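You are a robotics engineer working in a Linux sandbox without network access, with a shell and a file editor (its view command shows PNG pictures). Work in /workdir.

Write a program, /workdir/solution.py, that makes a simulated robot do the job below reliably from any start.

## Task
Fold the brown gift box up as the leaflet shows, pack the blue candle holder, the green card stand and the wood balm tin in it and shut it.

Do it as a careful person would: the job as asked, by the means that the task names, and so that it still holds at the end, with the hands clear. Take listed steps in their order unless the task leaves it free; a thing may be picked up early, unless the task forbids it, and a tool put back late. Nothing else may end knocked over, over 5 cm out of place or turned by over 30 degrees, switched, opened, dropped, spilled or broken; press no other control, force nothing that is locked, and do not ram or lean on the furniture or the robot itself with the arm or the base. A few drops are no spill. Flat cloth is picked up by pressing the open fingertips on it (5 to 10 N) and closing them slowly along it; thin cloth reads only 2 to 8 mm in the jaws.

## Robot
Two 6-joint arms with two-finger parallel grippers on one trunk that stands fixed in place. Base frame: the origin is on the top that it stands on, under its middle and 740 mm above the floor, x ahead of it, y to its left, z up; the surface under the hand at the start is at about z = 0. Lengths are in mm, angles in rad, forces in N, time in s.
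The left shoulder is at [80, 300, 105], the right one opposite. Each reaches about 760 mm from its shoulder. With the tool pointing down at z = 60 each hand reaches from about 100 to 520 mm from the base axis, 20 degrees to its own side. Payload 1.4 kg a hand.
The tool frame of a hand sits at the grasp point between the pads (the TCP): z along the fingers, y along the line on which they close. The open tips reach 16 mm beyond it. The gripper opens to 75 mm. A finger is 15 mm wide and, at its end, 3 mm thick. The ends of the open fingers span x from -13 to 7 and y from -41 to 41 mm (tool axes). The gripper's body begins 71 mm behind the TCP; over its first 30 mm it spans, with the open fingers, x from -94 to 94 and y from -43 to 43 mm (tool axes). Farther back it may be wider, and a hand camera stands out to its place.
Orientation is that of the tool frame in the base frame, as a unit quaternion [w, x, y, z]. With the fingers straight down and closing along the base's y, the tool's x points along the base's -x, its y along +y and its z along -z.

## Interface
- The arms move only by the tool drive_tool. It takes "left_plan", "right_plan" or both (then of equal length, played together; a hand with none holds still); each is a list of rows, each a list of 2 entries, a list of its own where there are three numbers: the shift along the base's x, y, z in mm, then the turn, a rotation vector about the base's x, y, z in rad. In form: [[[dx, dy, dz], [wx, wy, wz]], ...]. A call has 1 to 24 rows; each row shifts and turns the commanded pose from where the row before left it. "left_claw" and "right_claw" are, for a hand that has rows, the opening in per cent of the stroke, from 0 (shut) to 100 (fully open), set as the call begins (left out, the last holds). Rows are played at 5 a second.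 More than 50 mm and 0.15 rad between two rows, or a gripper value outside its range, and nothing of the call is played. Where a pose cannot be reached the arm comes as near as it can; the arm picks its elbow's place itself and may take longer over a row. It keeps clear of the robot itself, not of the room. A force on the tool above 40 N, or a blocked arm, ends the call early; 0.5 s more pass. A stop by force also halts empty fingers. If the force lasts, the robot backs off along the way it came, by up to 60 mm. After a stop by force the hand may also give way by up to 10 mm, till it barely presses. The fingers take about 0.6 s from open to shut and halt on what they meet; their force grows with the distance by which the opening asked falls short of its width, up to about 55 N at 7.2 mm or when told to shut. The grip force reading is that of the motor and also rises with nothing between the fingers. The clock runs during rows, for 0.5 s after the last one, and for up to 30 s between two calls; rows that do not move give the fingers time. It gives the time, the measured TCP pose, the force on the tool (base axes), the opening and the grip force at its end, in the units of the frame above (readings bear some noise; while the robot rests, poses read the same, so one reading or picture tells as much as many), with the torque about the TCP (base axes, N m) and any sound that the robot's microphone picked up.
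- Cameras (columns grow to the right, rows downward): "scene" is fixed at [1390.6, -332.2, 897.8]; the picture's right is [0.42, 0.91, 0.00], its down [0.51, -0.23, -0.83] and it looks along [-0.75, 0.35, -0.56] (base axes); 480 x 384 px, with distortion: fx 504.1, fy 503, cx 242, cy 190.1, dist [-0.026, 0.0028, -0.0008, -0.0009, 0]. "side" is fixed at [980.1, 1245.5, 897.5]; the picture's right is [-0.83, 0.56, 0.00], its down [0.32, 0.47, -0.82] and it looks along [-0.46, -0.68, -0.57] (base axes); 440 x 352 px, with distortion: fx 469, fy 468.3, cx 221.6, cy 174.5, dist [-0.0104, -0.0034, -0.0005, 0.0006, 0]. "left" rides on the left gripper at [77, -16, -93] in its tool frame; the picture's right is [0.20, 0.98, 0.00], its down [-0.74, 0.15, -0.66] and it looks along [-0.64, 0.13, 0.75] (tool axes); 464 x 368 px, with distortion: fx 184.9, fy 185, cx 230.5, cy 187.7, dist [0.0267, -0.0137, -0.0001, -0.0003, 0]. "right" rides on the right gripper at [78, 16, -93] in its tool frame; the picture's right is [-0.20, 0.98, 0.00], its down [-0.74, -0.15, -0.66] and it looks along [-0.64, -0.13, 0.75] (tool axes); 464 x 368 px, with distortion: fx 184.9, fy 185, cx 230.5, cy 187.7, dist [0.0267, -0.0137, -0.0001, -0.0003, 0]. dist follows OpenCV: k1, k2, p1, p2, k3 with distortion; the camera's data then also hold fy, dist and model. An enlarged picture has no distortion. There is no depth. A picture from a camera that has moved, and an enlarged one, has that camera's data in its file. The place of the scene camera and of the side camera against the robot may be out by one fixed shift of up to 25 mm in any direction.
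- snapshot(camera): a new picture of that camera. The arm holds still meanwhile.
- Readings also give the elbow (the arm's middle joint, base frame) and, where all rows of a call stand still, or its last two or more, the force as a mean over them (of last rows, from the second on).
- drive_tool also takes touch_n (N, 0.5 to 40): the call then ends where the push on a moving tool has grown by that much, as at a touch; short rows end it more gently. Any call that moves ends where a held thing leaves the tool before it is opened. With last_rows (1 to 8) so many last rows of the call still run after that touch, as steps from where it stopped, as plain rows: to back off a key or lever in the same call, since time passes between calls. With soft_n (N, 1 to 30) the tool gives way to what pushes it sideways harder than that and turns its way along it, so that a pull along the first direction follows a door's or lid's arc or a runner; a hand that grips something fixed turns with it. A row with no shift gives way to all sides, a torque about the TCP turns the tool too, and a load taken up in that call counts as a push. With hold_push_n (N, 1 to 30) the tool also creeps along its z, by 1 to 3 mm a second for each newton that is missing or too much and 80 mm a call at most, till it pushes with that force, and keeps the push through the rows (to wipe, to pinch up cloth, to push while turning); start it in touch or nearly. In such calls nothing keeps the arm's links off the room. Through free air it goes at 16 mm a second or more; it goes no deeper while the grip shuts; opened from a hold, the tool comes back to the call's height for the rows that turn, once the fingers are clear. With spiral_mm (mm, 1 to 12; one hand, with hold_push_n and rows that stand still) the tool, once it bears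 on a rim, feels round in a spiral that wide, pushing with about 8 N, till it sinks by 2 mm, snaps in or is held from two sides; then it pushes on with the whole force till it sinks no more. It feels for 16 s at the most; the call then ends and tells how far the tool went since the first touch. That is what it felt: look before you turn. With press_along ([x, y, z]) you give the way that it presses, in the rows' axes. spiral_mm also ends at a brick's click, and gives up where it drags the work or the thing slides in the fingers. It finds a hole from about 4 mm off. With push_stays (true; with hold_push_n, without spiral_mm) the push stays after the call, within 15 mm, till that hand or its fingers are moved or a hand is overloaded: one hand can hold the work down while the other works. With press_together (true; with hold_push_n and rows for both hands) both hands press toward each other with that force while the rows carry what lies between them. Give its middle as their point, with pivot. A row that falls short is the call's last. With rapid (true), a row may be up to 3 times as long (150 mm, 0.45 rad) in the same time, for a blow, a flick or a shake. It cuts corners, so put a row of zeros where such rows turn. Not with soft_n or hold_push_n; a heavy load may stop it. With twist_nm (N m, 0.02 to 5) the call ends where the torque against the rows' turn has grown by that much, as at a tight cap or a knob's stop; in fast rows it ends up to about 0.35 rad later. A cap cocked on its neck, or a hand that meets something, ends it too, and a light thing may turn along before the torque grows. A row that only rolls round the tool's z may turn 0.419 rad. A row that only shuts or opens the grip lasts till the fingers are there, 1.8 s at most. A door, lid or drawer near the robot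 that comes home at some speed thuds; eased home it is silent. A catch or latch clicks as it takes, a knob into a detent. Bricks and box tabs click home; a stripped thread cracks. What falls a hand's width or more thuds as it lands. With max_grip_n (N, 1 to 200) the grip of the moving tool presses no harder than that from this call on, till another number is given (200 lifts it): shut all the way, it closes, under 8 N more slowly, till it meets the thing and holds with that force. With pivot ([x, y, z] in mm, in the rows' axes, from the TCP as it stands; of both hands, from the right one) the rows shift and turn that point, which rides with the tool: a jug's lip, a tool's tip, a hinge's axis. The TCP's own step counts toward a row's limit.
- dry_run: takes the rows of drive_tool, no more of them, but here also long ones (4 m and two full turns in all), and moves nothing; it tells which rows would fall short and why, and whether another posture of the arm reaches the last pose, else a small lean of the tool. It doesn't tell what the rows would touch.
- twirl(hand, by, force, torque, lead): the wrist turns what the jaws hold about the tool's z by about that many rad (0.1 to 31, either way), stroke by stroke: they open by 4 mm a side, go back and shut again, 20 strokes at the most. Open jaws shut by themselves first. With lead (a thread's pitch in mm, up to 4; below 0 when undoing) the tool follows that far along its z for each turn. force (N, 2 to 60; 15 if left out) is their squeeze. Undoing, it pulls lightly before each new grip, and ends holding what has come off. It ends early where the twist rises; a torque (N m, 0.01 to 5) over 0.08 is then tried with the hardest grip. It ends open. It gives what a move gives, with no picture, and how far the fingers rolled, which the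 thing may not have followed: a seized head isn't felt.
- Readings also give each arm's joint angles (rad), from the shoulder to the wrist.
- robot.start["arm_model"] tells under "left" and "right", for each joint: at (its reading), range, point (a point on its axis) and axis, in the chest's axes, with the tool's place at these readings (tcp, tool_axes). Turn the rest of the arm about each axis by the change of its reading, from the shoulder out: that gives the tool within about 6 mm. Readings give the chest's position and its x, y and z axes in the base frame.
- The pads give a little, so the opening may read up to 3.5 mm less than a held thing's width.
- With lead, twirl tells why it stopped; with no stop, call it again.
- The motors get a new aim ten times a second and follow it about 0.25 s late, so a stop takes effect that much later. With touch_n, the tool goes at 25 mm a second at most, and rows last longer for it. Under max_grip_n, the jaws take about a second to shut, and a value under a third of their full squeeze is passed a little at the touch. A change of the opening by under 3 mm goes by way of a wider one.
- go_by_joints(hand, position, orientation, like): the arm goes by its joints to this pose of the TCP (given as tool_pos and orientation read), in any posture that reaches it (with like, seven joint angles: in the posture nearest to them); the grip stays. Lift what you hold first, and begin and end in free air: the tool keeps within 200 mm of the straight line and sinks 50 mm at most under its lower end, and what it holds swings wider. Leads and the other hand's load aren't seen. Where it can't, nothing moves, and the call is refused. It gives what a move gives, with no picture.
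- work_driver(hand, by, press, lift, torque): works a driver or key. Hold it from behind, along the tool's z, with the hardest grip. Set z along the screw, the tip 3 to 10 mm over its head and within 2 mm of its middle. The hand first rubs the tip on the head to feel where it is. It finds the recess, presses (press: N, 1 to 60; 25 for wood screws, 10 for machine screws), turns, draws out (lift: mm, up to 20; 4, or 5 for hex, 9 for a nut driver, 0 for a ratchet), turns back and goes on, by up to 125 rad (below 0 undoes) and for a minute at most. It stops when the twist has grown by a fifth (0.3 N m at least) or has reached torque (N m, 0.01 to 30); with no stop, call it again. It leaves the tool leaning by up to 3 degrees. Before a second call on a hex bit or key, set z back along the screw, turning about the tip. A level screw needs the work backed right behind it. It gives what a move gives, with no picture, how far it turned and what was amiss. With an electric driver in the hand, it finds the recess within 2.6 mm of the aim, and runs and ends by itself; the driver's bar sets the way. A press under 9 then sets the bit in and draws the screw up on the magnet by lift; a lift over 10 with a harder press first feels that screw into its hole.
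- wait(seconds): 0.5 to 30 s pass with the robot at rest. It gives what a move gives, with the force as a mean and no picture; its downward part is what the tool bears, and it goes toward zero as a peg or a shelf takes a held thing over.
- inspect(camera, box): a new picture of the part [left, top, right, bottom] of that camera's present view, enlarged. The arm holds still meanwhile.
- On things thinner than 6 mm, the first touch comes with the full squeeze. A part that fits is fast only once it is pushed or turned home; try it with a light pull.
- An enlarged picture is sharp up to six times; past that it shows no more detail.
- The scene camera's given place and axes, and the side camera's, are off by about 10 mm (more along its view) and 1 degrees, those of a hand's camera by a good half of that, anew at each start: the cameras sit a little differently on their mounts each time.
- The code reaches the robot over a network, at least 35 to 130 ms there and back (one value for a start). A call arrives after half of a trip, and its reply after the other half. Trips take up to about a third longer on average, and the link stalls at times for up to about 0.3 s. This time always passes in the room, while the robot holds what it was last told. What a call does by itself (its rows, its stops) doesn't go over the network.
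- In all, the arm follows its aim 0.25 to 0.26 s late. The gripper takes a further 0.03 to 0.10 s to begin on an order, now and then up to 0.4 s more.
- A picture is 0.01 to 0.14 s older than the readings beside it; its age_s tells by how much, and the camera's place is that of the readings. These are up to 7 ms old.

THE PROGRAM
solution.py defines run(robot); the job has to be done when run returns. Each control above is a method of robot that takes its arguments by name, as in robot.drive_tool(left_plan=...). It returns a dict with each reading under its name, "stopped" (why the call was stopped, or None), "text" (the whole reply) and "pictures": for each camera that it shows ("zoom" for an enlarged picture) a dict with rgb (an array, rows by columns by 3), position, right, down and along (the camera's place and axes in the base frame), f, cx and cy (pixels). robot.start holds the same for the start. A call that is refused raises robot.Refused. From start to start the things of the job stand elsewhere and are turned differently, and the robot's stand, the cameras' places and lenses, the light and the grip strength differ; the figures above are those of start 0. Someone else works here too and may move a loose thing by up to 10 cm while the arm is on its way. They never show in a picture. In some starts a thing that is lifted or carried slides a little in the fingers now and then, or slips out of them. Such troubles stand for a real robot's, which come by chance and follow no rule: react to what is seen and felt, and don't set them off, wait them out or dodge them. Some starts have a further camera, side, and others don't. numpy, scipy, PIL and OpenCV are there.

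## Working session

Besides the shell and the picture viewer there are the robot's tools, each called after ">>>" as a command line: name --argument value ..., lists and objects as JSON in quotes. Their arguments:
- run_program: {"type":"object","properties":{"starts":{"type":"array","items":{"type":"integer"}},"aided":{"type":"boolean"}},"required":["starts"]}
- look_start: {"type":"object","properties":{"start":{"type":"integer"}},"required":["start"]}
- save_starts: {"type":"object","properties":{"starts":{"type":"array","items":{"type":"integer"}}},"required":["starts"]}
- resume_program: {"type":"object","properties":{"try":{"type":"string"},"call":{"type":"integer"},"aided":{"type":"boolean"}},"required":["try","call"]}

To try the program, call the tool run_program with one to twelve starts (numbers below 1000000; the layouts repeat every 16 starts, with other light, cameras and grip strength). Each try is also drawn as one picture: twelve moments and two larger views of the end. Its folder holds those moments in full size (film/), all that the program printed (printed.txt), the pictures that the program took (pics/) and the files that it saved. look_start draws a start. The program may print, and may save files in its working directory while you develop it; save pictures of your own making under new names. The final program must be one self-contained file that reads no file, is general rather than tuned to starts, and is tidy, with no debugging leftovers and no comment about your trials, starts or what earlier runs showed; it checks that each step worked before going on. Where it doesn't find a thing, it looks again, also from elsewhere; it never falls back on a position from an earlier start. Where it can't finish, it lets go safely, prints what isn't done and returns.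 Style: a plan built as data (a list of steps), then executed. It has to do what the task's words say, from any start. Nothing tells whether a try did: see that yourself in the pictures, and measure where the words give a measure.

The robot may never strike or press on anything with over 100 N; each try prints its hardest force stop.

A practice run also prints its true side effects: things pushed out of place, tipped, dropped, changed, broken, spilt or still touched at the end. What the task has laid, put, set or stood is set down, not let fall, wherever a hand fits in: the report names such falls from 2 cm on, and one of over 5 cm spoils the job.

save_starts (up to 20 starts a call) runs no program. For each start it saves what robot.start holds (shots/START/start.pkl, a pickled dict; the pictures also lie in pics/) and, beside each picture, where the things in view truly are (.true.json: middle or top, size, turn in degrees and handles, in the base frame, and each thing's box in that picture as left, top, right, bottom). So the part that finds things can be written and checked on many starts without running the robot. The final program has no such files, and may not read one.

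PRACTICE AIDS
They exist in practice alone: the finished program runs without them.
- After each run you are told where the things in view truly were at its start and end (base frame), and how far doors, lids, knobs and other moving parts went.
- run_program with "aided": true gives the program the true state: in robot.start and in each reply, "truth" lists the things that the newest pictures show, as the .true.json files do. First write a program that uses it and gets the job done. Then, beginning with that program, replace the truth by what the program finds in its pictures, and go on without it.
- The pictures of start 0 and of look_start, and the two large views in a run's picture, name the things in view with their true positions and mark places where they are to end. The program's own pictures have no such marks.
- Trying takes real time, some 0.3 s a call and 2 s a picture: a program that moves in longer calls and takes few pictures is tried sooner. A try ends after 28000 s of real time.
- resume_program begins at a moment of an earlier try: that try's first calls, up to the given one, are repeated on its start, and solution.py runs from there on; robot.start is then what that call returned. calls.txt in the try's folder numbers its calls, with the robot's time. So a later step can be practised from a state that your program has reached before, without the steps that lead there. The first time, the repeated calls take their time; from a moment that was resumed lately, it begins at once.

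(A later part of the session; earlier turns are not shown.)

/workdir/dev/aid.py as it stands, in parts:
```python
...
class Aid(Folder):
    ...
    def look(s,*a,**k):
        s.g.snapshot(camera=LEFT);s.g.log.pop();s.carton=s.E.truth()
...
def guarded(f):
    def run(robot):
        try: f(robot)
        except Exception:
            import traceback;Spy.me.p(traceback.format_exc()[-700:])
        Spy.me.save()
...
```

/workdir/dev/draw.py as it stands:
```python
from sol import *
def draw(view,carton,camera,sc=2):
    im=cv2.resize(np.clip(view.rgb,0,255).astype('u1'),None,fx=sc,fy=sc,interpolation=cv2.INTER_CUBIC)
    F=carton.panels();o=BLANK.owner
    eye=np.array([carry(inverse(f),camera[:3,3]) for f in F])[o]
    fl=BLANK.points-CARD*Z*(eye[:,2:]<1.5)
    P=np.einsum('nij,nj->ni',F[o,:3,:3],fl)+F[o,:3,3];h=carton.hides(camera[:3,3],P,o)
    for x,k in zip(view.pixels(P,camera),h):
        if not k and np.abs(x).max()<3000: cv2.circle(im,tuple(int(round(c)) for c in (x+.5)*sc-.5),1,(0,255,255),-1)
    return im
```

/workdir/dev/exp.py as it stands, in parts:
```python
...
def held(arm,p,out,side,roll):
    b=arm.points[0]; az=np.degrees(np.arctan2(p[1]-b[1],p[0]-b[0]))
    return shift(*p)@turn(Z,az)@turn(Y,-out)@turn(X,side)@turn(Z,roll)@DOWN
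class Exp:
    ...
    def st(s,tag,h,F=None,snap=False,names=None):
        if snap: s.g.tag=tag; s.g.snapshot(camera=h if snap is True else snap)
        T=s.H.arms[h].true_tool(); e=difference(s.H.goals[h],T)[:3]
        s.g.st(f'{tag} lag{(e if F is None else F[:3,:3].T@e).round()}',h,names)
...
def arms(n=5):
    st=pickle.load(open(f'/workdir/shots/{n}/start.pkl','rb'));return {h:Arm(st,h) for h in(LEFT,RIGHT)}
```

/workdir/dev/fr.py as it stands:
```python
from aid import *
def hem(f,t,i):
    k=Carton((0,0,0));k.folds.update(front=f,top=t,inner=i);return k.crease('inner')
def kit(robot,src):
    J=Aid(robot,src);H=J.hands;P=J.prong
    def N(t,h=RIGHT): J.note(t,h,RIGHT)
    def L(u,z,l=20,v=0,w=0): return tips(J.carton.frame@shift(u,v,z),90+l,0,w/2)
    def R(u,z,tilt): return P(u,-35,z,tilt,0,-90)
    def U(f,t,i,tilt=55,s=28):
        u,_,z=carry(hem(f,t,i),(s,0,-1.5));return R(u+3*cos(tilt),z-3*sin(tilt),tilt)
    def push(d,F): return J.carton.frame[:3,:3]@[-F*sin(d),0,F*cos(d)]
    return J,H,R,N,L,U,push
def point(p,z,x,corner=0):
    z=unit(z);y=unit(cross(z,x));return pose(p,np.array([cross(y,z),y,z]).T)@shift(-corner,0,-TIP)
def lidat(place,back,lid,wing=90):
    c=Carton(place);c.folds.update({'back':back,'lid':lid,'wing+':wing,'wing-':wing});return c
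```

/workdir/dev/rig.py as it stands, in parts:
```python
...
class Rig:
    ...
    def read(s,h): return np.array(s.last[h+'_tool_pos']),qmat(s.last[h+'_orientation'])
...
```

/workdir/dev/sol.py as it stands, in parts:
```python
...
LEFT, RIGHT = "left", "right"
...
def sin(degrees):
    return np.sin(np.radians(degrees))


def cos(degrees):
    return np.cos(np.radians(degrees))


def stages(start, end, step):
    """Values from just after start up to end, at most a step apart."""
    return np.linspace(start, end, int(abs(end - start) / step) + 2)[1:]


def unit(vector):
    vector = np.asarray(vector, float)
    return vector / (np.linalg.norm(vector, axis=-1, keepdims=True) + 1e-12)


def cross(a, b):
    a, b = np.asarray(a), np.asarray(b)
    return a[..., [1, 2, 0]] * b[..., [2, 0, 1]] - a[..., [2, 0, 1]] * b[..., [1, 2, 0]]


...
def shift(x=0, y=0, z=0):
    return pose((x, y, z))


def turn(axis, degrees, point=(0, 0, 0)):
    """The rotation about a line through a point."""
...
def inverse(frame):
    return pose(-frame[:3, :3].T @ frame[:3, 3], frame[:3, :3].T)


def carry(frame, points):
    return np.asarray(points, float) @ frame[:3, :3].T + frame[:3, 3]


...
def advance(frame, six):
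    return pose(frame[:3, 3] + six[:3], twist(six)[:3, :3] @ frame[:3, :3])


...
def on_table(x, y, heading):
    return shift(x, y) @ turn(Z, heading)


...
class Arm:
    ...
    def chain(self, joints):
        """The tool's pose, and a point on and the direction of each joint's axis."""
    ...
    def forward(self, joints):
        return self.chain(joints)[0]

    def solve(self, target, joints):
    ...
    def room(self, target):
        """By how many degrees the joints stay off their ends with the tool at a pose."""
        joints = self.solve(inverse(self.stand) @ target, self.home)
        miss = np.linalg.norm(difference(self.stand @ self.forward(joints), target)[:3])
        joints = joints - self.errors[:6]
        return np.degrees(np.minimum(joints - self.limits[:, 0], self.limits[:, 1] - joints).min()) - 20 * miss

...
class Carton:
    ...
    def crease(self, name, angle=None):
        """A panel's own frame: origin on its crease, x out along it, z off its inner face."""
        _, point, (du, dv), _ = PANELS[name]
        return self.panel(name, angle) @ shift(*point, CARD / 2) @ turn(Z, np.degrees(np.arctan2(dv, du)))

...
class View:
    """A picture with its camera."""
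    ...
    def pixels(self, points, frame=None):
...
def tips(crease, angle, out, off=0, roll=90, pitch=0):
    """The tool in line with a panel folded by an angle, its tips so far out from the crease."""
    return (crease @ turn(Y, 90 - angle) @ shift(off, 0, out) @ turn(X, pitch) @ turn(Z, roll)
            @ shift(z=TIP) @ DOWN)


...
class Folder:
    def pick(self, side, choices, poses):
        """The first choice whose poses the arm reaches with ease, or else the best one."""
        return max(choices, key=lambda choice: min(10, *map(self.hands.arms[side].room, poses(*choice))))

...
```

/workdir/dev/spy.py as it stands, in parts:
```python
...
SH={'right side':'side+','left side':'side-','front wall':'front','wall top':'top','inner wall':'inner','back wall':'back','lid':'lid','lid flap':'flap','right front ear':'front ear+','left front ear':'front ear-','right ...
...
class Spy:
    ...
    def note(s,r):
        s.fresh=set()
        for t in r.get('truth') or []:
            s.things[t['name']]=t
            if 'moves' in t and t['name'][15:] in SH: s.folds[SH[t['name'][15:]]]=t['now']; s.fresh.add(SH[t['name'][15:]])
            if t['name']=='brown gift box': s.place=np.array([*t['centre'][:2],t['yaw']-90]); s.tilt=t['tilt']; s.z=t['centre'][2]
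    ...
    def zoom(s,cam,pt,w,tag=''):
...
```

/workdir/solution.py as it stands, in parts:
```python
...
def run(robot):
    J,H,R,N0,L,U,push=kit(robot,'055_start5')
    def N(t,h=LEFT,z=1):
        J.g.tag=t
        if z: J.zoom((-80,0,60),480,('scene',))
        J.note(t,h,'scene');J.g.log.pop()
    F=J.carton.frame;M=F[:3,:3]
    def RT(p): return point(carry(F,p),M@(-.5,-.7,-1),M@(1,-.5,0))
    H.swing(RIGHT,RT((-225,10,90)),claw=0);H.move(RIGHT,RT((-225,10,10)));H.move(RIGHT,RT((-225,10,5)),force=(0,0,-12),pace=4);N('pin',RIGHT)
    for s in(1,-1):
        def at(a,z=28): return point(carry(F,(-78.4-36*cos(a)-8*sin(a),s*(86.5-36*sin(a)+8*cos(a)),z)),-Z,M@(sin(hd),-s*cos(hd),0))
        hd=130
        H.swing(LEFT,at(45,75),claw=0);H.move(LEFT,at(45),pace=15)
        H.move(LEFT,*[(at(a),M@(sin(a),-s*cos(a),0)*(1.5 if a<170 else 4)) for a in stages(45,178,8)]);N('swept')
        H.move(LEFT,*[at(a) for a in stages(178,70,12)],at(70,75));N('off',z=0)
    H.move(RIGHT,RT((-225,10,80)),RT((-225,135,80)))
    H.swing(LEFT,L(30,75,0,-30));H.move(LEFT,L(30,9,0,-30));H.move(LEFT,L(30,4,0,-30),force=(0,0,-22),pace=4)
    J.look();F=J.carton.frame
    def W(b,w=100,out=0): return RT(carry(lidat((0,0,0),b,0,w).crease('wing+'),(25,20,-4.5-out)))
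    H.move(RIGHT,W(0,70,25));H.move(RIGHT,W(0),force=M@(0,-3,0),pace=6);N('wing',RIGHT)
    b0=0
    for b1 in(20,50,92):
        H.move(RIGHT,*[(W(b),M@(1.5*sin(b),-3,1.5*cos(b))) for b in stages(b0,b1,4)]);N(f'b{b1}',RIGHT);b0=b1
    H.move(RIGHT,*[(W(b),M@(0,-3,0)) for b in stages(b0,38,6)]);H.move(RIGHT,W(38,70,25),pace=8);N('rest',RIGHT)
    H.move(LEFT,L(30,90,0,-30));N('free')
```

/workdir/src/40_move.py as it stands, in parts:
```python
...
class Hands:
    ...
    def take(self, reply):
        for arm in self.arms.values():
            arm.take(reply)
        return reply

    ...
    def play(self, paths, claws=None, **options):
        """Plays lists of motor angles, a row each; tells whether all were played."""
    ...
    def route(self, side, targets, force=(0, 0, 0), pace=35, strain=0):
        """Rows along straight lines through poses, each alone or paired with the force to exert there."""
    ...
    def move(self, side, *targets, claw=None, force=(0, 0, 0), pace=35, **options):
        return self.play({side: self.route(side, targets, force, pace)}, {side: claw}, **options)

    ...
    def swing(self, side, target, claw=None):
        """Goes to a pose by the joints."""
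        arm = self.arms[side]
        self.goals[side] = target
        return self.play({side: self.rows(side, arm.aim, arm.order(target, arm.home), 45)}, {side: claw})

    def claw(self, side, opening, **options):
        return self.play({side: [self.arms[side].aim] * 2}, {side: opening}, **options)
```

View /workdir/pics/m0.png

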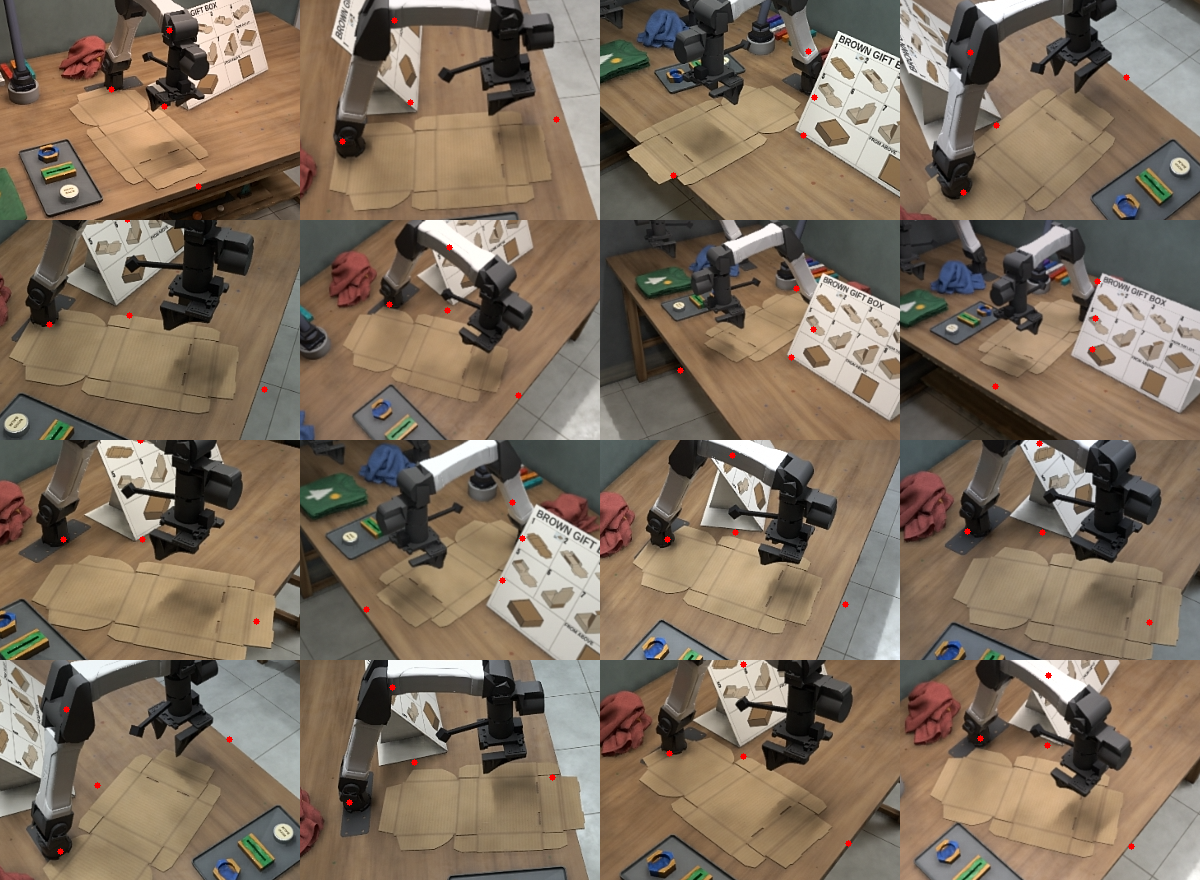

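```bash
cd /workdir; cat > dev/fake.py <<'E'
"""offline check of solution.py: python3 dev/fake.py RUN [time]  (arms follow at once, the world stands still)"""
import sys,os; sys.path[:0]=['/workdir/dev','/workdir']
from exp import *
class Fake:
    class Refused(Exception): pass
    def __init__(s,run,t):
        n=int(run.split('start')[1]);s.st=pickle.load(open(f'/workdir/shots/{n}/start.pkl','rb'))
        log=[e for e in pickle.load(open(f'/workdir/runs/{run}/log.pkl','rb'))[1:] if e[2].get('t',0)<=t];e=log[-1]
        s.r=dict(e[2]);s.r['t']=min(t,1e4);s.r['text']='';s.r['stopped']=None;s.A=arms(n)
        from spy import SH
        s.r['truth']=[dict(name='brown gift box',centre=[*e[3][:2],2],yaw=e[3][2]+90,tilt=0)]+[dict(name='brown gift box '+k,moves=1,now=e[4].get(v,0)) for k,v in SH.items()]
        s.r['truth']+=[x for e in log for x in e[1].get('truth',[]) if 'gift' not in x['name']]
        for a in s.A.values(): a.take(s.r)
        s.start=dict(s.r)
    def snapshot(s,camera,**k): return {**s.r,'pictures':{camera:s.st['pictures'][camera]}}
    def inspect(s,camera,**k): return {**s.r,'pictures':{'zoom':s.st['pictures'][camera]}}
    def wait(s,**k): return {**s.r,'pictures':{}}
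    def drive_tool(s,**k):
        for h,a in s.A.items():
            for row in k.get(h+'_plan',[]): a.joints=a.solve(advance(a.forward(a.joints),np.ravel(row)),a.joints)
            T=a.forward(a.joints);s.r[h+'_tool_pos']=T[:3,3];s.r[h+'_orientation']=np.roll(Rotation.from_matrix(T[:3,:3]).as_quat(),1);s.r[h+'_joint angles']=np.insert(a.joints,2,0)
        s.r['t']+=.6+.2*len(k.get('left_plan') or k['right_plan'])
        return s.wait()
os.makedirs('/tmp/fake',exist_ok=True);os.chdir('/tmp/fake')
import solution;solution.run(Fake(sys.argv[1],float(sys.argv[2]) if len(sys.argv)>2 else 1e4))
o=open('out.txt').read();print(o[-900:] if 'File' in o else 'ok')
E
sed -i "s/import traceback;Spy.me.p(traceback.format_exc()\[-700:\])/import traceback;e=traceback.format_exc().split('\\\\n');Spy.me.p(*[l[-60:] for l in e if 'File' in l][1:],e[-2])/" dev/aid.py
sed -i 's|def RT(p): return point(carry(F,p),M@(-.5,-.7,-1),M@(1,-.5,0))|def RT(p): return point(carry(F,p),M@(-.75,-.85,-1),M@(1,-.5,0))|; s/(-225,10,/(-205,15,/g; s/(-225,135/(-205,135/' solution.py; rm -f pics/m0.png; python3 dev/fake.py 055_start5
```

```text
ok
```

>>> resume_program --try "055_start5" --call 473 --aided true

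```text
start 5: the program ran to its end; ended at 544 s after 48 calls; force stops 0; side effects: none; picture: runs/057_start5/film.png
truly, at the start (base frame, mm): brown gift box middle [338.0, 247.0, 2.0], turned 113.0 degrees; blue candle holder middle [324.0, -17.0, 14.0], turned 84.0 degrees; brown gift box inside top [336.0, 246.0, 3.0], turned 113.0 degrees; green card stand middle [409.0, -26.0, 14.0], turned 84.0 degrees; wood balm tin middle [494.0, -34.0, 14.0], turned 84.0 degrees; folded green t-shirt middle [455.0, -245.0, 31.0], turned 91.0 degrees; brown gift box front wall middle [436.0, 288.0, 2.0], turned to -0.0 degrees (shut 90.0, open 0.0); folded green t-shirt middle [445.0, -249.0, 10.0], turned 89.0 degrees; brown gift box wall top middle [462.0, 299.0, 2.0], turned to -0.0 degrees (shut 90.0, open 0.0); brown gift box inner wall middle [487.0, 309.0, 2.0], turned to 0.0 degrees (shut 90.0, open 0.0); brown gift box right front ear middle [394.0, 391.0, 2.0], turned to -0.0 degrees (shut 90.0, open 0.0); brown gift box right side middle [295.0, 349.0, 2.0], turned to 0.0 degrees (shut 90.0, open 0.0); brown gift box left front ear middle [480.0, 186.0, 2.0], turned to -0.0 degrees (shut 90.0, open 0.0); brown gift box left side middle [381.0, 144.0, 2.0], turned to 0.0 degrees (shut 90.0, open 0.0); blue t-shirt middle [208.0, -283.0, 31.0], its own corners (two of the hem, then the upper outer ends) [[285.0, -276.0, 1.0], [213.0, -286.0, 1.0], [157.0, -182.0, 1.0], [262.0, -358.0, 1.0]], the middle of its top edge [123.0, -259.0, 5.0], 20% lying open; brown gift box back wall middle [240.0, 205.0, 2.0], turned to -0.0 degrees (shut 90.0, open 0.0)
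truly, at the end (base frame, mm): brown gift box middle [218.0, 226.0, 2.0], turned -81.0 degrees; blue candle holder middle [324.0, -17.0, 14.0], turned 84.0 degrees; brown gift box inside top [219.0, 226.0, 3.0], turned -81.0 degrees; green card stand middle [409.0, -26.0, 14.0], turned 84.0 degrees; wood balm tin middle [494.0, -34.0, 14.0], turned 84.0 degrees; brown gift box wall top middle [140.0, 214.0, 50.0], turned to 93.2 degrees (shut 90.0, open 0.0); brown gift box inner wall middle [144.0, 214.0, 26.0], turned to 85.9 degrees (shut 90.0, open 0.0); brown gift box left front ear middle [131.0, 271.0, 26.0], turned to 89.6 degrees (shut 90.0, open 0.0); brown gift box front wall middle [137.0, 213.0, 26.0], turned to 89.4 degrees (shut 90.0, open 0.0); brown gift box right lid wing middle [439.0, 171.0, 19.0], turned to 68.8 degrees (shut 90.0, open 0.0); brown gift box left side middle [204.0, 312.0, 26.0], turned to 89.5 degrees (shut 90.0, open 0.0); brown gift box right back ear middle [317.0, 179.0, 26.0], turned to 62.8 degrees (shut 90.0, open 0.0); brown gift box left back ear middle [286.0, 297.0, 26.0], turned to 90.4 degrees (shut 90.0, open 0.0); brown gift box right side middle [231.0, 141.0, 26.0], turned to 90.2 degrees (shut 90.0, open 0.0); brown gift box lid middle [423.0, 258.0, 2.0], turned to -0.1 degrees (shut 90.0, open 0.0); brown gift box back wall middle [323.0, 242.0, 2.0], turned to 0.1 degrees (shut 90.0, open 0.0)
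truly, parts that move: brown gift box front wall turns from 90 (shut) to 0 (open) degrees: -0 at the start, -0 to 89.4 on the way, 89.4 at the end; brown gift box wall top turns from 90 (shut) to 0 (open) degrees: -0 at the start, -0 to 93.4 on the way, 93.2 at the end; brown gift box inner wall turns from 90 (shut) to 0 (open) degrees: 0 at the start, 0 to 85.9 on the way, 85.9 at the end; brown gift box right front ear turns from 90 (shut) to 0 (open) degrees: -0 at the start, -0 to -0 on the way, -0 at the end; brown gift box right side turns from 90 (shut) to 0 (open) degrees: 0 at the start, 0 to 90.4 on the way, 90.2 at the end; brown gift box left front ear turns from 90 (shut) to 0 (open) degrees: -0 at the start, -0 to 89.6 on the way, 89.6 at the end; brown gift box left side turns from 90 (shut) to 0 (open) degrees: 0 at the start, 0 to 89.6 on the way, 89.5 at the end; brown gift box back wall turns from 90 (shut) to 0 (open) degrees: -0 at the start, -0.1 to 0.1 on the way, 0.1 at the end
```

```bash
cd /workdir; ./o : 3 .7
```

```text
== runs/057_start5
pin t502 r lag 3 -0 -8 F 3 4 18 o0 | 217 221 -171 t0 be+=63 be-=64 flap=75 front=89 fe+=90 fe-=90 inner=86 side+=90 side-=90 top=93 wing+=60 wing-=72
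  !! 503.3 ['left hand : row 4 (row 4: the arm would meet the other arm; short by 6.0 mm and 0.017 rad)']
swept t509 l lag -80 -14 3 F -25 -26 5 o0 | 217 221 -171 t0 
off t512 l lag -8 -4 -3 F -1 -1 -4 o0 | 217 221 -171 t0 
swept t520 l lag -4 -1 -0 F -3 6 5 o0 | 218 225 -171 t0 be-=172
off t524 l lag -2 2 -1 F 0 0 -1 o0 | 218 225 -171 t0 be-=90
wing t534 r lag 1 -3 3 F 2 4 1 o0 | 218 225 -171 t0 wing+=106
b20 t536 r lag 2 -10 11 F 2 2 -1 o0 | 218 226 -171 t0 wing+=69
  !! 538.0 ['right hand : row 4 (row 4: the arm would meet the other arm; short by 10.0 mm and 0.0 rad)']
b50 t538 r lag 0 0 0 F -3 -2 -0 o0 | 218 226 -171 t0 
  !! 539.0 ['right hand : row 1 (row 1: the arm would meet the other arm; short by 17.0 mm and 0.017 rad)']
b92 t539 r lag 0 0 0 F -3 -2 -0 o0 | 218 226 -171 t0 
  !! 539.9 ['right hand : row 1 (row 1: the arm would meet the other arm; short by 33.0 mm and 0.017 rad)']
rest t542 r lag 0 -2 -2 F -3 -2 -0 o0 | 218 226 -171 t0 
free t544 l lag 1 2 1 F 0 0 -1 o0 | 218 226 -171 t0 
real 92
```

View /workdir/pics/m0.png

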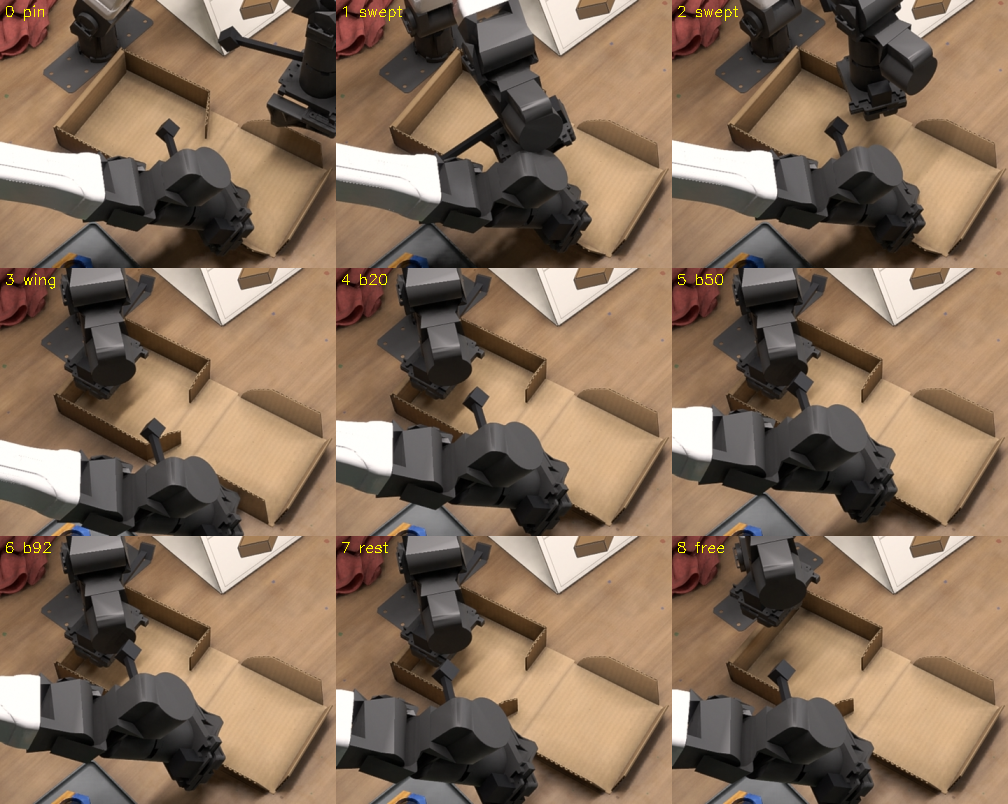

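```bash
cd /workdir
cat > dev/body.py <<'E'
from sol import *
def balls(arm,joints=None):
    T,P,A=arm.chain(arm.joints if joints is None else joints);t=lambda *p:carry(T,p);s=-1 if arm.side==LEFT else 1;o=[]
    def seg(n,a,b,r): o.extend((*(a+(b-a)*k),r,n) for k in np.linspace(0,1,int(np.linalg.norm(b-a)/12)+2))
    up=cross(unit(P[3]-P[2]),A[2])
    seg(0,P[0],P[1],42);seg(1,P[1],P[2],36);seg(2,P[2]+50*up,P[3],34);seg(3,P[3],t(0,0,-167),34);seg(4,t(0,0,-167),P[4],33);seg(5,t(0,0,-167),t(0,0,-95),31)
    for y in(-25,25): seg(6,t(-76,y,-88),t(40,y,-88),18)
    seg(7,t(20,0,-115),t(119,24*s,-142),9);seg(7,t(118,24*s,-142),t(119,24*s,-142),20)
    for y in(-1,1):
        for x in(0,-40,-80): seg(8,t(-2,y*arm.opening/2,11),t(x,y*arm.opening/2,-60),6)
    return np.array(o)
PART='base upper fore wrist motor column body stalk finger'.split()
def gap(a,b):
    d=np.linalg.norm(a[:,None,:3]-b[:,:3],axis=2)-a[:,None,3]-b[:,3];i,j=np.unravel_index(d.argmin(),d.shape);return d.min(),PART[int(a[i,4])],PART[int(b[j,4])]
def leaflet(a):
    n=np.array([cos(28)*cos(7),-cos(28)*sin(7),sin(28)]);q=a[:,:3]-(228,410,0)
    d=np.linalg.norm(np.maximum(0,np.c_[q@n,-(q@(sin(7),cos(7),0)),q[:,2]-270]),axis=1)-a[:,3];return d.min(),PART[int(a[d.argmin(),4])]
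E
python3 - <<'E'
import re
s=open('/workdir/dev/fake.py').read()
s=s.replace("from exp import *","from exp import *\nfrom body import *")
s=s.replace("""        for h,a in s.A.items():
            for row in k.get(h+'_plan',[]): a.joints=a.solve(advance(a.forward(a.joints),np.ravel(row)),a.joints)
""","""        G=[];Lf=[]
        for i in range(len(k.get('left_plan') or k['right_plan'])):
            for h,a in s.A.items():
                if h+'_plan' in k: a.joints=a.solve(advance(a.forward(a.joints),np.ravel(k[h+'_plan'][i])),a.joints)
            b=[balls(a) for a in s.A.values()];G.append(gap(*b));Lf.append(leaflet(b[0]))
        import traceback;ln=[f.lineno for f in traceback.extract_stack() if f.filename.endswith('solution.py')]
        if min(G)[0]<30: print('line',ln,'gap %.0f %s %s'%min(G))
        if min(Lf)[0]<35: print('line',ln,'leaflet %.0f %s'%min(Lf))
        for h,a in s.A.items():
""")
open('/workdir/dev/fake.py','w').write(s)
import sys; sys.path.insert(0,'/workdir/dev')
from fr import *
from body import *
A=arms(5);ims=[]
for e in pickle.load(open('/workdir/runs/057_start5/log.pkl','rb'))[1:]:
    for a in A.values(): a.take(e[2])
    b=[balls(a) for a in A.values()];print(e[0],gap(*b))
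    v=View(e[1]['pictures']['zoom']);im=np.ascontiguousarray(v.rgb.astype(np.uint8))
    for q in np.vstack(b)[::2]:
        z=carry(inverse(v.frame),q[:3])[2];cv2.circle(im,tuple(int(x) for x in v.pixels(q[:3])),int(q[3]*v.focal[0]/z),(255,255,0),1)
    ims.append(im)
cv2.imwrite('/workdir/pics/m0.png',np.hstack([ims[0],ims[3]])[...,::-1])
E
python3 dev/fake.py 055_start5
```

```text
pin (np.float64(93.86914463031118), 'finger', 'finger')
swept (np.float64(-27.823391176553326), 'body', 'wrist')
swept (np.float64(33.1789609884659), 'body', 'body')
wing (np.float64(27.59413944583389), 'motor', 'stalk')
b20 (np.float64(1.6795602762586412), 'motor', 'stalk')
b50 (np.float64(2.2147204616642355), 'motor', 'stalk')
b92 (np.float64(2.1728711983854936), 'motor', 'stalk')
rest (np.float64(30.561382743064513), 'motor', 'stalk')
free (np.float64(42.034723207435036), 'body', 'stalk')
line [12] gap -37 wrist finger
line [12] gap -33 column finger
line [12] gap -27 stalk stalk
line [16] gap -36 body motor
line [16] gap -32 body body
line [17] gap -46 body column
line [18] gap -45 body column
line [16] gap -63 wrist wrist
line [16] gap -59 motor wrist
line [17] gap -50 motor wrist
line [18] gap -48 motor wrist
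line [19] gap -45 motor wrist
line [20] gap -16 fore stalk
line [26] gap 13 fore stalk
line [27] gap 20 fore stalk
ok
```

View /workdir/pics/m0.png

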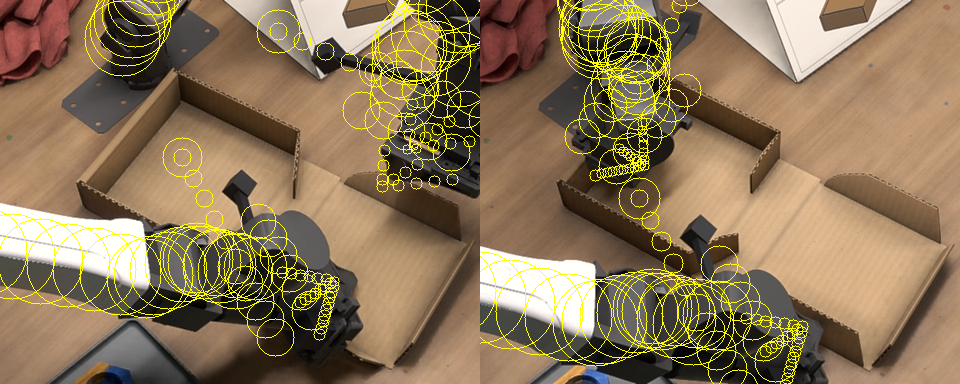

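```bash
cd /workdir; sed -i 's/119,24\*s,-142/100,20*s,-118/g; s/118,24\*s,-142/99,20*s,-118/' dev/body.py; tail -1 runs/057_start5/calls.txt; cat > solution.py <<'E'
import sys; sys.path.insert(0,'/workdir/dev')
from fr import *
@guarded
def run(robot):
    J,H,R,N0,L,U,push=kit(robot,'057_start5')
    def N(t,h=LEFT,z=1):
        J.g.tag=t
        if z: J.zoom((-80,0,60),480,('side',))
        J.note(t,h,'scene');J.g.log.pop()
    F=J.carton.frame;M=F[:3,:3]
    def RT(p): return point(carry(F,p),M@(-.25,-.6,-1),M@(1,-.4,0))
    def LT(p): return point(carry(F,p),M@(-.4,.4,-1),M@(0,1,0),5)
    H.move(RIGHT,shift(0,-150,40)@H.goals[RIGHT]);H.swing(LEFT,LT((-200,-80,100)))
    H.swing(RIGHT,RT((78,55,100)),claw=0);H.move(RIGHT,RT((78,55,58)));H.move(RIGHT,RT((78,55,53)),force=(0,0,-16),pace=4);N('pin',RIGHT)
    for s in(1,):
        def at(a,z=28): return point(carry(F,(-78.4-36*cos(a)-8*sin(a),s*(86.5-36*sin(a)+8*cos(a)),z)),-Z,M@(sin(hd),-s*cos(hd),0))
        hd=110
        H.swing(LEFT,at(45,75),claw=0);H.move(LEFT,at(45),pace=15)
        H.move(LEFT,*[(at(a),M@(sin(a),-s*cos(a),0)*(1.5 if a<170 else 3)) for a in stages(45,178,8)]);N('swept')
        H.move(LEFT,*[at(a) for a in stages(178,70,12)],at(70,75));N('off',z=0)
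    J.look();F=J.carton.frame
    def W(b,w=100,out=0): return LT(carry(lidat((0,0,0),b,0,w).crease('wing-'),(25,-20,-1.5-out)))
    H.swing(LEFT,shift(z=60)@W(0,70,15))
    H.move(LEFT,W(0,70,15));H.move(LEFT,W(0),force=M@(0,3,0),pace=6);N('wing')
    b0=0
    for b1 in(8,20,50,92):
        H.move(LEFT,*[(W(b),M@(1.5*sin(b),3,1.5*cos(b))) for b in stages(b0,b1,3)]);N(f'b{b1}');b0=b1
        if J.g.folds['back']<b1/2: break
    else:
        H.move(LEFT,*[(W(b),M@(0,3,0)) for b in stages(b0,38,6)]);H.move(LEFT,W(38,70,25),pace=8);N('rest');return
    H.move(LEFT,shift(z=40)@H.goals[LEFT]);J.look()
    def G(b,out=16): return tips(lidat(J.carton.place,b,0).crease('wing-',0)@shift(y=10),72,out,0,roll,pitch)
    pitch,roll=J.pick(LEFT,[(p,r) for p in(15,-15) for r in(90,-90)],lambda p,r:[tips(lidat(J.carton.place,b,0).crease('wing-',0)@shift(y=10),72,16,0,r,p) for b in(0,80)])
    J.g.p(pitch,roll,[H.arms[LEFT].room(G(b)).round() for b in(0,40,80,90)])
    H.swing(LEFT,G(0,60),claw=28);H.move(LEFT,G(0),pace=15);H.claw(LEFT,0);H.wait();N('grasp');b0=0
    for b1 in(20,50,80):
        H.move(LEFT,*[G(b) for b in stages(b0,b1,5)]);N(f'g{b1}');b0=b1
    H.move(LEFT,*[G(b) for b in stages(b0,35,6)]);H.claw(LEFT,28);H.move(LEFT,G(35,60));N('rest')
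E
python3 dev/fake.py 057_start5; cat /tmp/fake/out.txt | grep '\['
```

```text
521 543.6 s snapshot
line [18] gap 28 stalk body
line [19] gap -12 stalk motor
line [20] gap -8 stalk motor
line [37] leaflet 32 wrist
line [38] leaflet 34 wrist
ok
15 -90 [np.float64(6.0), np.float64(41.0), np.float64(20.0), np.float64(10.0)]
```

```bash
cd /workdir; sed -i 's/hd=110/hd=88/; s/(78,55,/(78,72,/g; s/M@(-.25,-.6,-1)/M@(-.45,-.6,-1)/; s/def at(a,z=28)/def at(a,z=32)/' solution.py; python3 dev/fake.py 057_start5
```

```text
line [19] gap 22 stalk motor
line [37] leaflet 32 wrist
line [38] leaflet 34 wrist
ok
```

>>> resume_program --try "057_start5" --call 521 --aided true

```text
start 5: the program ran to its end; ended at 597 s after 49 calls; force stops 0; side effects: carton roll is still touched; picture: runs/058_start5/film.png
truly, at the start (base frame, mm): brown gift box middle [338.0, 247.0, 2.0], turned 113.0 degrees; blue candle holder middle [324.0, -17.0, 14.0], turned 84.0 degrees; brown gift box inside top [336.0, 246.0, 3.0], turned 113.0 degrees; green card stand middle [409.0, -26.0, 14.0], turned 84.0 degrees; wood balm tin middle [494.0, -34.0, 14.0], turned 84.0 degrees; folded green t-shirt middle [455.0, -245.0, 31.0], turned 91.0 degrees; brown gift box front wall middle [436.0, 288.0, 2.0], turned to -0.0 degrees (shut 90.0, open 0.0); folded green t-shirt middle [445.0, -249.0, 10.0], turned 89.0 degrees; brown gift box wall top middle [462.0, 299.0, 2.0], turned to -0.0 degrees (shut 90.0, open 0.0); brown gift box inner wall middle [487.0, 309.0, 2.0], turned to 0.0 degrees (shut 90.0, open 0.0); brown gift box right front ear middle [394.0, 391.0, 2.0], turned to -0.0 degrees (shut 90.0, open 0.0); brown gift box right side middle [295.0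, 349.0, 2.0], turned to 0.0 degrees (shut 90.0, open 0.0); brown gift box left front ear middle [480.0, 186.0, 2.0], turned to -0.0 degrees (shut 90.0, open 0.0); brown gift box left side middle [381.0, 144.0, 2.0], turned to 0.0 degrees (shut 90.0, open 0.0); blue t-shirt middle [208.0, -283.0, 31.0], its own corners (two of the hem, then the upper outer ends) [[285.0, -276.0, 1.0], [213.0, -286.0, 1.0], [157.0, -182.0, 1.0], [262.0, -358.0, 1.0]], the middle of its top edge [123.0, -259.0, 5.0], 20% lying open; brown gift box back wall middle [240.0, 205.0, 2.0], turned to -0.0 degrees (shut 90.0, open 0.0)
truly, at the end (base frame, mm): brown gift box middle [228.0, 224.0, 2.0], turned -87.0 degrees; blue candle holder middle [324.0, -17.0, 14.0], turned 84.0 degrees; brown gift box inside top [229.0, 224.0, 3.0], turned -87.0 degrees; green card stand middle [409.0, -26.0, 14.0], turned 84.0 degrees; wood balm tin middle [494.0, -34.0, 14.0], turned 84.0 degrees; brown gift box left lid wing middle [416.0, 320.0, 69.0], turned to 71.6 degrees (shut 90.0, open 0.0); brown gift box wall top middle [149.0, 220.0, 50.0], turned to 93.2 degrees (shut 90.0, open 0.0); brown gift box front wall middle [146.0, 220.0, 26.0], turned to 89.5 degrees (shut 90.0, open 0.0); brown gift box inner wall middle [153.0, 221.0, 26.0], turned to 85.9 degrees (shut 90.0, open 0.0); brown gift box right side middle [231.0, 137.0, 26.0], turned to 89.7 degrees (shut 90.0, open 0.0); brown gift box left back ear middle [303.0, 286.0, 26.0], turned to 90.3 degrees (shut 90.0, open 0.0); brown gift box lid middle [424.0, 233.0, 52.0], turned to 0.9 degrees (shut 90.0, open 0.0); brown gift box back wall middle [332.0, 228.0, 11.0], turned to 22.9 degrees (shut 90.0, open 0.0); brown gift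 box lid flap middle [491.0, 235.0, 102.0], turned to 74.9 degrees (shut 90.0, open 0.0); brown gift box left side middle [224.0, 310.0, 26.0], turned to 89.7 degrees (shut 90.0, open 0.0); brown gift box right back ear middle [308.0, 168.0, 26.0], turned to 89.8 degrees (shut 90.0, open 0.0)
truly, parts that move: brown gift box front wall turns from 90 (shut) to 0 (open) degrees: -0 at the start, -0 to 90.5 on the way, 89.5 at the end; brown gift box wall top turns from 90 (shut) to 0 (open) degrees: -0 at the start, -0 to 93.4 on the way, 93.2 at the end; brown gift box inner wall turns from 90 (shut) to 0 (open) degrees: 0 at the start, 0 to 86 on the way, 85.9 at the end; brown gift box right front ear turns from 90 (shut) to 0 (open) degrees: -0 at the start, -0 to -0 on the way, -0 at the end; brown gift box right side turns from 90 (shut) to 0 (open) degrees: 0 at the start, 0 to 90.4 on the way, 89.7 at the end; brown gift box left front ear turns from 90 (shut) to 0 (open) degrees: -0 at the start, -0 to 90.8 on the way, 90 at the end; brown gift box left side turns from 90 (shut) to 0 (open) degrees: 0 at the start, 0 to 89.7 on the way, 89.7 at the end; brown gift box back wall turns from 90 (shut) to 0 (open) degrees: -0 at the start, -0.7 to 69.7 on the way, 22.9 at the end
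```

```bash
cd /workdir; ./o : 3 .7
```

```text
== runs/058_start5
pin t559 r lag 5 9 -13 F 2 7 24 o0 | 218 226 -171 t0 be+=63 be-=90 flap=75 front=90 fe+=90 fe-=91 inner=86 side+=90 side-=90 top=93 wing+=69 wing-=72
swept t568 l lag -3 4 1 F 1 -4 -2 o0 | 221 225 -173 t0 be+=172
off t571 l lag -0 1 -0 F -1 -0 -1 o0 | 221 226 -173 t0 be+=90
wing t577 l lag 0 7 2 F -2 -2 -1 o0 | 227 222 -177 t0 wing-=73
b8 t578 l lag -1 9 5 F -2 -1 -1 o0 | 228 221 -177 t0 wing-=72
15 -90 [np.float64(1.0), np.float64(41.0), np.float64(21.0), np.float64(11.0)]
grasp t586 l lag -1 2 1 F -5 -1 4 o2 | 228 222 -178 t0 
g20 t588 l lag -3 1 -0 F -6 -0 -0 o2 | 228 222 -177 t3 back=8 lid=7
g50 t590 l lag -8 -1 3 F -3 -1 1 o2 | 227 223 -177 t5 back=29 lid=16
g80 t592 l lag -3 -3 5 F -2 -0 1 o2 | 226 225 -176 t2 back=70 lid=7
rest t597 l lag 0 1 -4 F -0 1 -1 o28 | 228 224 -177 t0 back=23 lid=1
real 127
```

View /workdir/pics/m0.png

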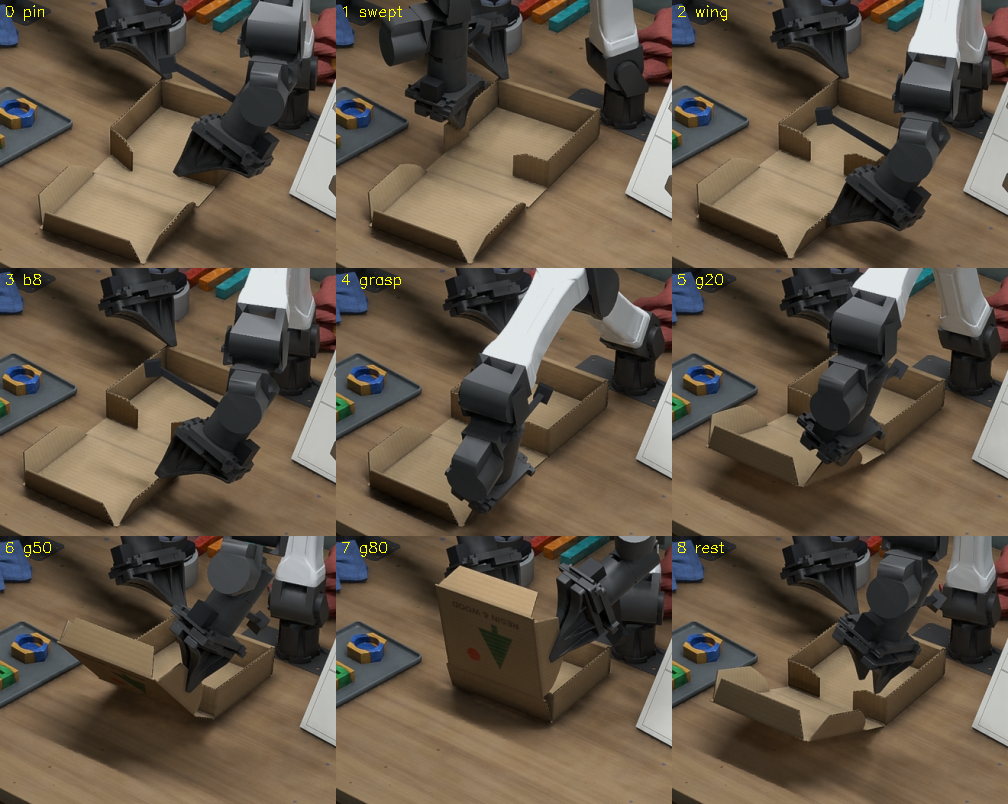

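```bash
cd /workdir; tail -1 runs/058_start5/calls.txt
cat > solution.py <<'E'
import sys; sys.path.insert(0,'/workdir/dev')
from fr import *
@guarded
def run(robot):
    J,H,R,N0,L,U,push=kit(robot,'058_start5')
    def N(t,h=LEFT,z=1):
        J.g.tag=t
        if z: J.zoom((-60,0,60),420,('side',))
        J.note(t,h,'scene');J.g.log.pop()
    H.move(RIGHT,shift(z=50)@H.goals[RIGHT]);H.swing(RIGHT,held(H.arms[RIGHT],(330,-280,170),25,0,0))
    J.look();F=J.carton.frame;M=F[:3,:3]
    def grip(x,y,z,a): return on_table(x,y,a)@shift(z=z)@turn(Y,-20)@shift(-4,0,6)@DOWN
    for p,a,w,(u,v) in(((324,-17),-36,54,(30,33)),((409,-26),-96,42,(0,-38)),((494,-34),-38,49,(-35,33))):
        x,y,_=carry(J.E.G,(*p,0));bx,by,_=carry(F,(u,v,0));b=J.carton.place[2]+180
        H.swing(LEFT,grip(x,y,90,a),claw=75);J.g.snapshot(camera=LEFT);H.move(LEFT,grip(x,y,19,a),pace=20);H.claw(LEFT,0,max_grip_n=40);H.wait();N('grip',z=0)
        H.move(LEFT,grip(x,y,80,a),grip(bx,by,80,b));N('over',z=0);H.move(LEFT,grip(bx,by,18,b),pace=15);H.claw(LEFT,w+10,max_grip_n=200);H.move(LEFT,grip(bx,by,90,b))
    N('packed');J.look();F=J.carton.frame;M=F[:3,:3]
    def W(h,b,l,w=100,out=0,fw=0):
        c=lidat((fw,0,0),b,l,w)
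        if h==LEFT: return point(carry(F@c.crease('wing-'),(25,-15,-1.5-out)),M@(-.4,.4,-1),M@(0,1,0),5)
        return point(carry(F@c.crease('wing+'),(25,15,-4.5-out)),M@(-.6,-.9,-1),M@(1,-.5,0))
    def both(S,f=3,pace=8): H.play({h:H.route(h,[W(h,*s) for s in S],M@(0,f*k,0),pace) for h,k in((LEFT,1),(RIGHT,-1))})
    b0=J.carton.folds['back']
    for h in(LEFT,RIGHT): H.swing(h,shift(z=60)@W(h,b0,1,70,20),claw=0)
    both([(b0,1,70,15)],0,20);both([(b0,1,100)],3,5);N('squeeze');J.note('r',RIGHT,'scene');J.g.log.pop()
    for b1 in(45,90):
        both([(b,5) for b in stages(b0,b1,3)]);N(f'b{b1}');b0=b1
        if J.g.folds['back']<30: return
    l0=5
    for l1 in(25,40,52,62):
        both([(90,l,100,0,min(6,l/4)) for l in stages(l0,l1,3)]);N(f'l{l1}');l0=l1
E
python3 dev/fake.py 058_start5
```

```text
570 597.1 s snapshot
grip t10010 l lag 0 1 -4 F -0 1 -1 o28 | 228 224 -177 t0 back=23 be+=90 be-=90 flap=75 front=90 fe+=90 fe-=90 inner=86 side+=90 side-=90 top=93 wing+=69 wing-=72
over t10012 l lag 0 1 -4 F -0 1 -1 o28 | 228 224 -177 t0 
grip t10022 l lag 0 1 -4 F -0 1 -1 o28 | 228 224 -177 t0 
over t10025 l lag 0 1 -4 F -0 1 -1 o28 | 228 224 -177 t0 
  File "/workdir/solution.py", line 15, in run   File "/workdir/dev/sol.py", line 579, in swing   File "/workdir/dev/sol.py", line 200, in order sol.Trouble: the left hand does not reach there
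real 1
```

```bash
cd /workdir; sed -i 's/@turn(Y,-20)@shift(-4/@turn(Y,-30 if w==49 else -20)@shift(-4/' solution.py; python3 dev/fake.py 058_start5
```

```text
ok
```

>>> resume_program --try "058_start5" --call 570 --aided true

```text
start 5: the program ran to its end; ended at 671 s after 68 calls; force stops 0; side effects: carton front is still touched; carton lid is still touched; carton right dust is still touched; carton left dust is still touched; picture: runs/059_start5/film.png
truly, at the start (base frame, mm): brown gift box middle [338.0, 247.0, 2.0], turned 113.0 degrees; blue candle holder middle [324.0, -17.0, 14.0], turned 84.0 degrees; brown gift box inside top [336.0, 246.0, 3.0], turned 113.0 degrees; green card stand middle [409.0, -26.0, 14.0], turned 84.0 degrees; wood balm tin middle [494.0, -34.0, 14.0], turned 84.0 degrees; folded green t-shirt middle [455.0, -245.0, 31.0], turned 91.0 degrees; brown gift box front wall middle [436.0, 288.0, 2.0], turned to -0.0 degrees (shut 90.0, open 0.0); folded green t-shirt middle [445.0, -249.0, 10.0], turned 89.0 degrees; brown gift box wall top middle [462.0, 299.0, 2.0], turned to -0.0 degrees (shut 90.0, open 0.0); brown gift box inner wall middle [487.0, 309.0, 2.0], turned to 0.0 degrees (shut 90.0, open 0.0); brown gift box right front ear middle [394.0, 391.0, 2.0], turned to -0.0 degrees (shut 90.0, open 0.0); brown gift box right side middle [295.0, 349.0, 2.0], turned to 0.0 degrees (shut 90.0, open 0.0); brown gift box left front ear middle [480.0, 186.0, 2.0], turned to -0.0 degrees (shut 90.0, open 0.0); brown gift box left side middle [381.0, 144.0, 2.0], turned to 0.0 degrees (shut 90.0, open 0.0); blue t-shirt middle [208.0, -283.0, 31.0], its own corners (two of the hem, then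 the upper outer ends) [[285.0, -276.0, 1.0], [213.0, -286.0, 1.0], [157.0, -182.0, 1.0], [262.0, -358.0, 1.0]], the middle of its top edge [123.0, -259.0, 5.0], 20% lying open; brown gift box back wall middle [240.0, 205.0, 2.0], turned to -0.0 degrees (shut 90.0, open 0.0)
truly, at the end (base frame, mm): brown gift box middle [185.0, 221.0, 1.0], turned -89.0 degrees; blue candle holder middle [155.0, 189.0, 13.0], turned 121.0 degrees; brown gift box inside top [187.0, 221.0, 3.0], turned -89.0 degrees; green card stand middle [186.0, 260.0, 12.0], turned -179.0 degrees; wood balm tin middle [220.0, 190.0, 12.0], turned 123.0 degrees; brown gift box right lid wing middle [201.0, 137.0, 98.0], turned to 84.3 degrees (shut 90.0, open 0.0); brown gift box left lid wing middle [199.0, 309.0, 99.0], turned to 71.8 degrees (shut 90.0, open 0.0); brown gift box right side middle [186.0, 135.0, 26.0], turned to 91.1 degrees (shut 90.0, open 0.0); brown gift box left side middle [184.0, 308.0, 26.0], turned to 89.7 degrees (shut 90.0, open 0.0); brown gift box right back ear middle [264.0, 164.0, 25.0], turned to 90.0 degrees (shut 90.0, open 0.0); brown gift box left back ear middle [262.0, 281.0, 26.0], turned to 90.2 degrees (shut 90.0, open 0.0); brown gift box lid middle [216.0, 222.0, 108.0], turned to 40.7 degrees (shut 90.0, open 0.0); brown gift box back wall middle [266.0, 222.0, 26.0], turned to 90.5 degrees (shut 90.0, open 0.0); brown gift box right front ear middle [108.0, 163.0, 26.0], turned to 89.6 degrees (shut 90.0, open 0.0); brown gift box lid flap middle [148.0, 220.0, 157.0], turned to 74.9 degrees (shut 90.0, open 0.0); brown gift box wall top middle [107.0, 220.0, 50.0], turned to 93.1 degrees (shut 90.0, open 0.0)
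truly, parts that move: brown gift box front wall turns from 90 (shut) to 0 (open) degrees: -0 at the start, -0 to 90.5 on the way, 89.4 at the end; brown gift box wall top turns from 90 (shut) to 0 (open) degrees: -0 at the start, -0 to 93.2 on the way, 93.1 at the end; brown gift box inner wall turns from 90 (shut) to 0 (open) degrees: 0 at the start, 0 to 86.1 on the way, 86.1 at the end; brown gift box right front ear turns from 90 (shut) to 0 (open) degrees: -0 at the start, -0 to 89.6 on the way, 89.6 at the end; brown gift box right side turns from 90 (shut) to 0 (open) degrees: 0 at the start, 0 to 91.1 on the way, 91.1 at the end; brown gift box left front ear turns from 90 (shut) to 0 (open) degrees: -0 at the start, -0 to -0 on the way, -0 at the end; brown gift box left side turns from 90 (shut) to 0 (open) degrees: 0 at the start, 0 to 89.7 on the way, 89.7 at the end; brown gift box back wall turns from 90 (shut) to 0 (open) degrees: -0 at the start, -0.7 to 90.5 on the way, 90.5 at the end
```

```bash
cd /workdir; ./o : 4 .65
```

```text
== runs/059_start5
grip t610 l lag -2 4 2 F -1 1 2 o53 | 226 220 -176 t0 back=22 be+=90 be-=90 flap=75 front=90 fe+=90 fe-=90 inner=86 side+=90 side-=90 top=93 wing+=69 wing-=72
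over t612 l lag -0 2 -0 F -1 1 -0 o53 | 226 220 -176 t0 
grip t625 l lag -2 0 0 F -1 2 2 o41 | 226 220 -176 t0 
over t629 l lag 1 2 -1 F -1 0 1 o41 | 226 220 -176 t0 
grip t640 l lag -1 2 1 F 0 -1 0 o48 | 226 220 -176 t0 
over t643 l lag -1 5 1 F -1 1 0 o48 | 226 220 -176 t0 
packed t647 l lag -3 1 -0 F 1 0 -2 o59 | 226 220 -176 t0 
squeeze t657 l lag -2 -3 -4 F -2 -7 -1 o0 | 226 220 -176 t0 back=30 lid=2 wing+=80 wing-=75
r t657 r lag 1 4 -1 F 2 8 0 o0 | 226 220 -176 t0 
b45 t660 l lag -5 -4 -3 F -2 -4 0 o0 | 221 222 -176 t1 back=50 lid=5
b90 t664 l lag -8 -3 0 F -2 -5 3 o0 | 187 222 -178 t0 back=78 lid=12
l25 t666 l lag -6 -2 2 F -2 -3 2 o0 | 185 221 -179 t0 back=90 lid=17 wing-=72
l40 t668 l lag -8 -2 1 F -2 -5 2 o0 | 185 221 -179 t0 lid=34
l52 t669 l lag -14 -3 8 F -3 -6 8 o0 | 185 221 -179 t0 lid=41
l62 t671 l lag -25 -2 14 F -4 -9 13 o0 | 185 221 -179 t0 wing+=84
real 133
```

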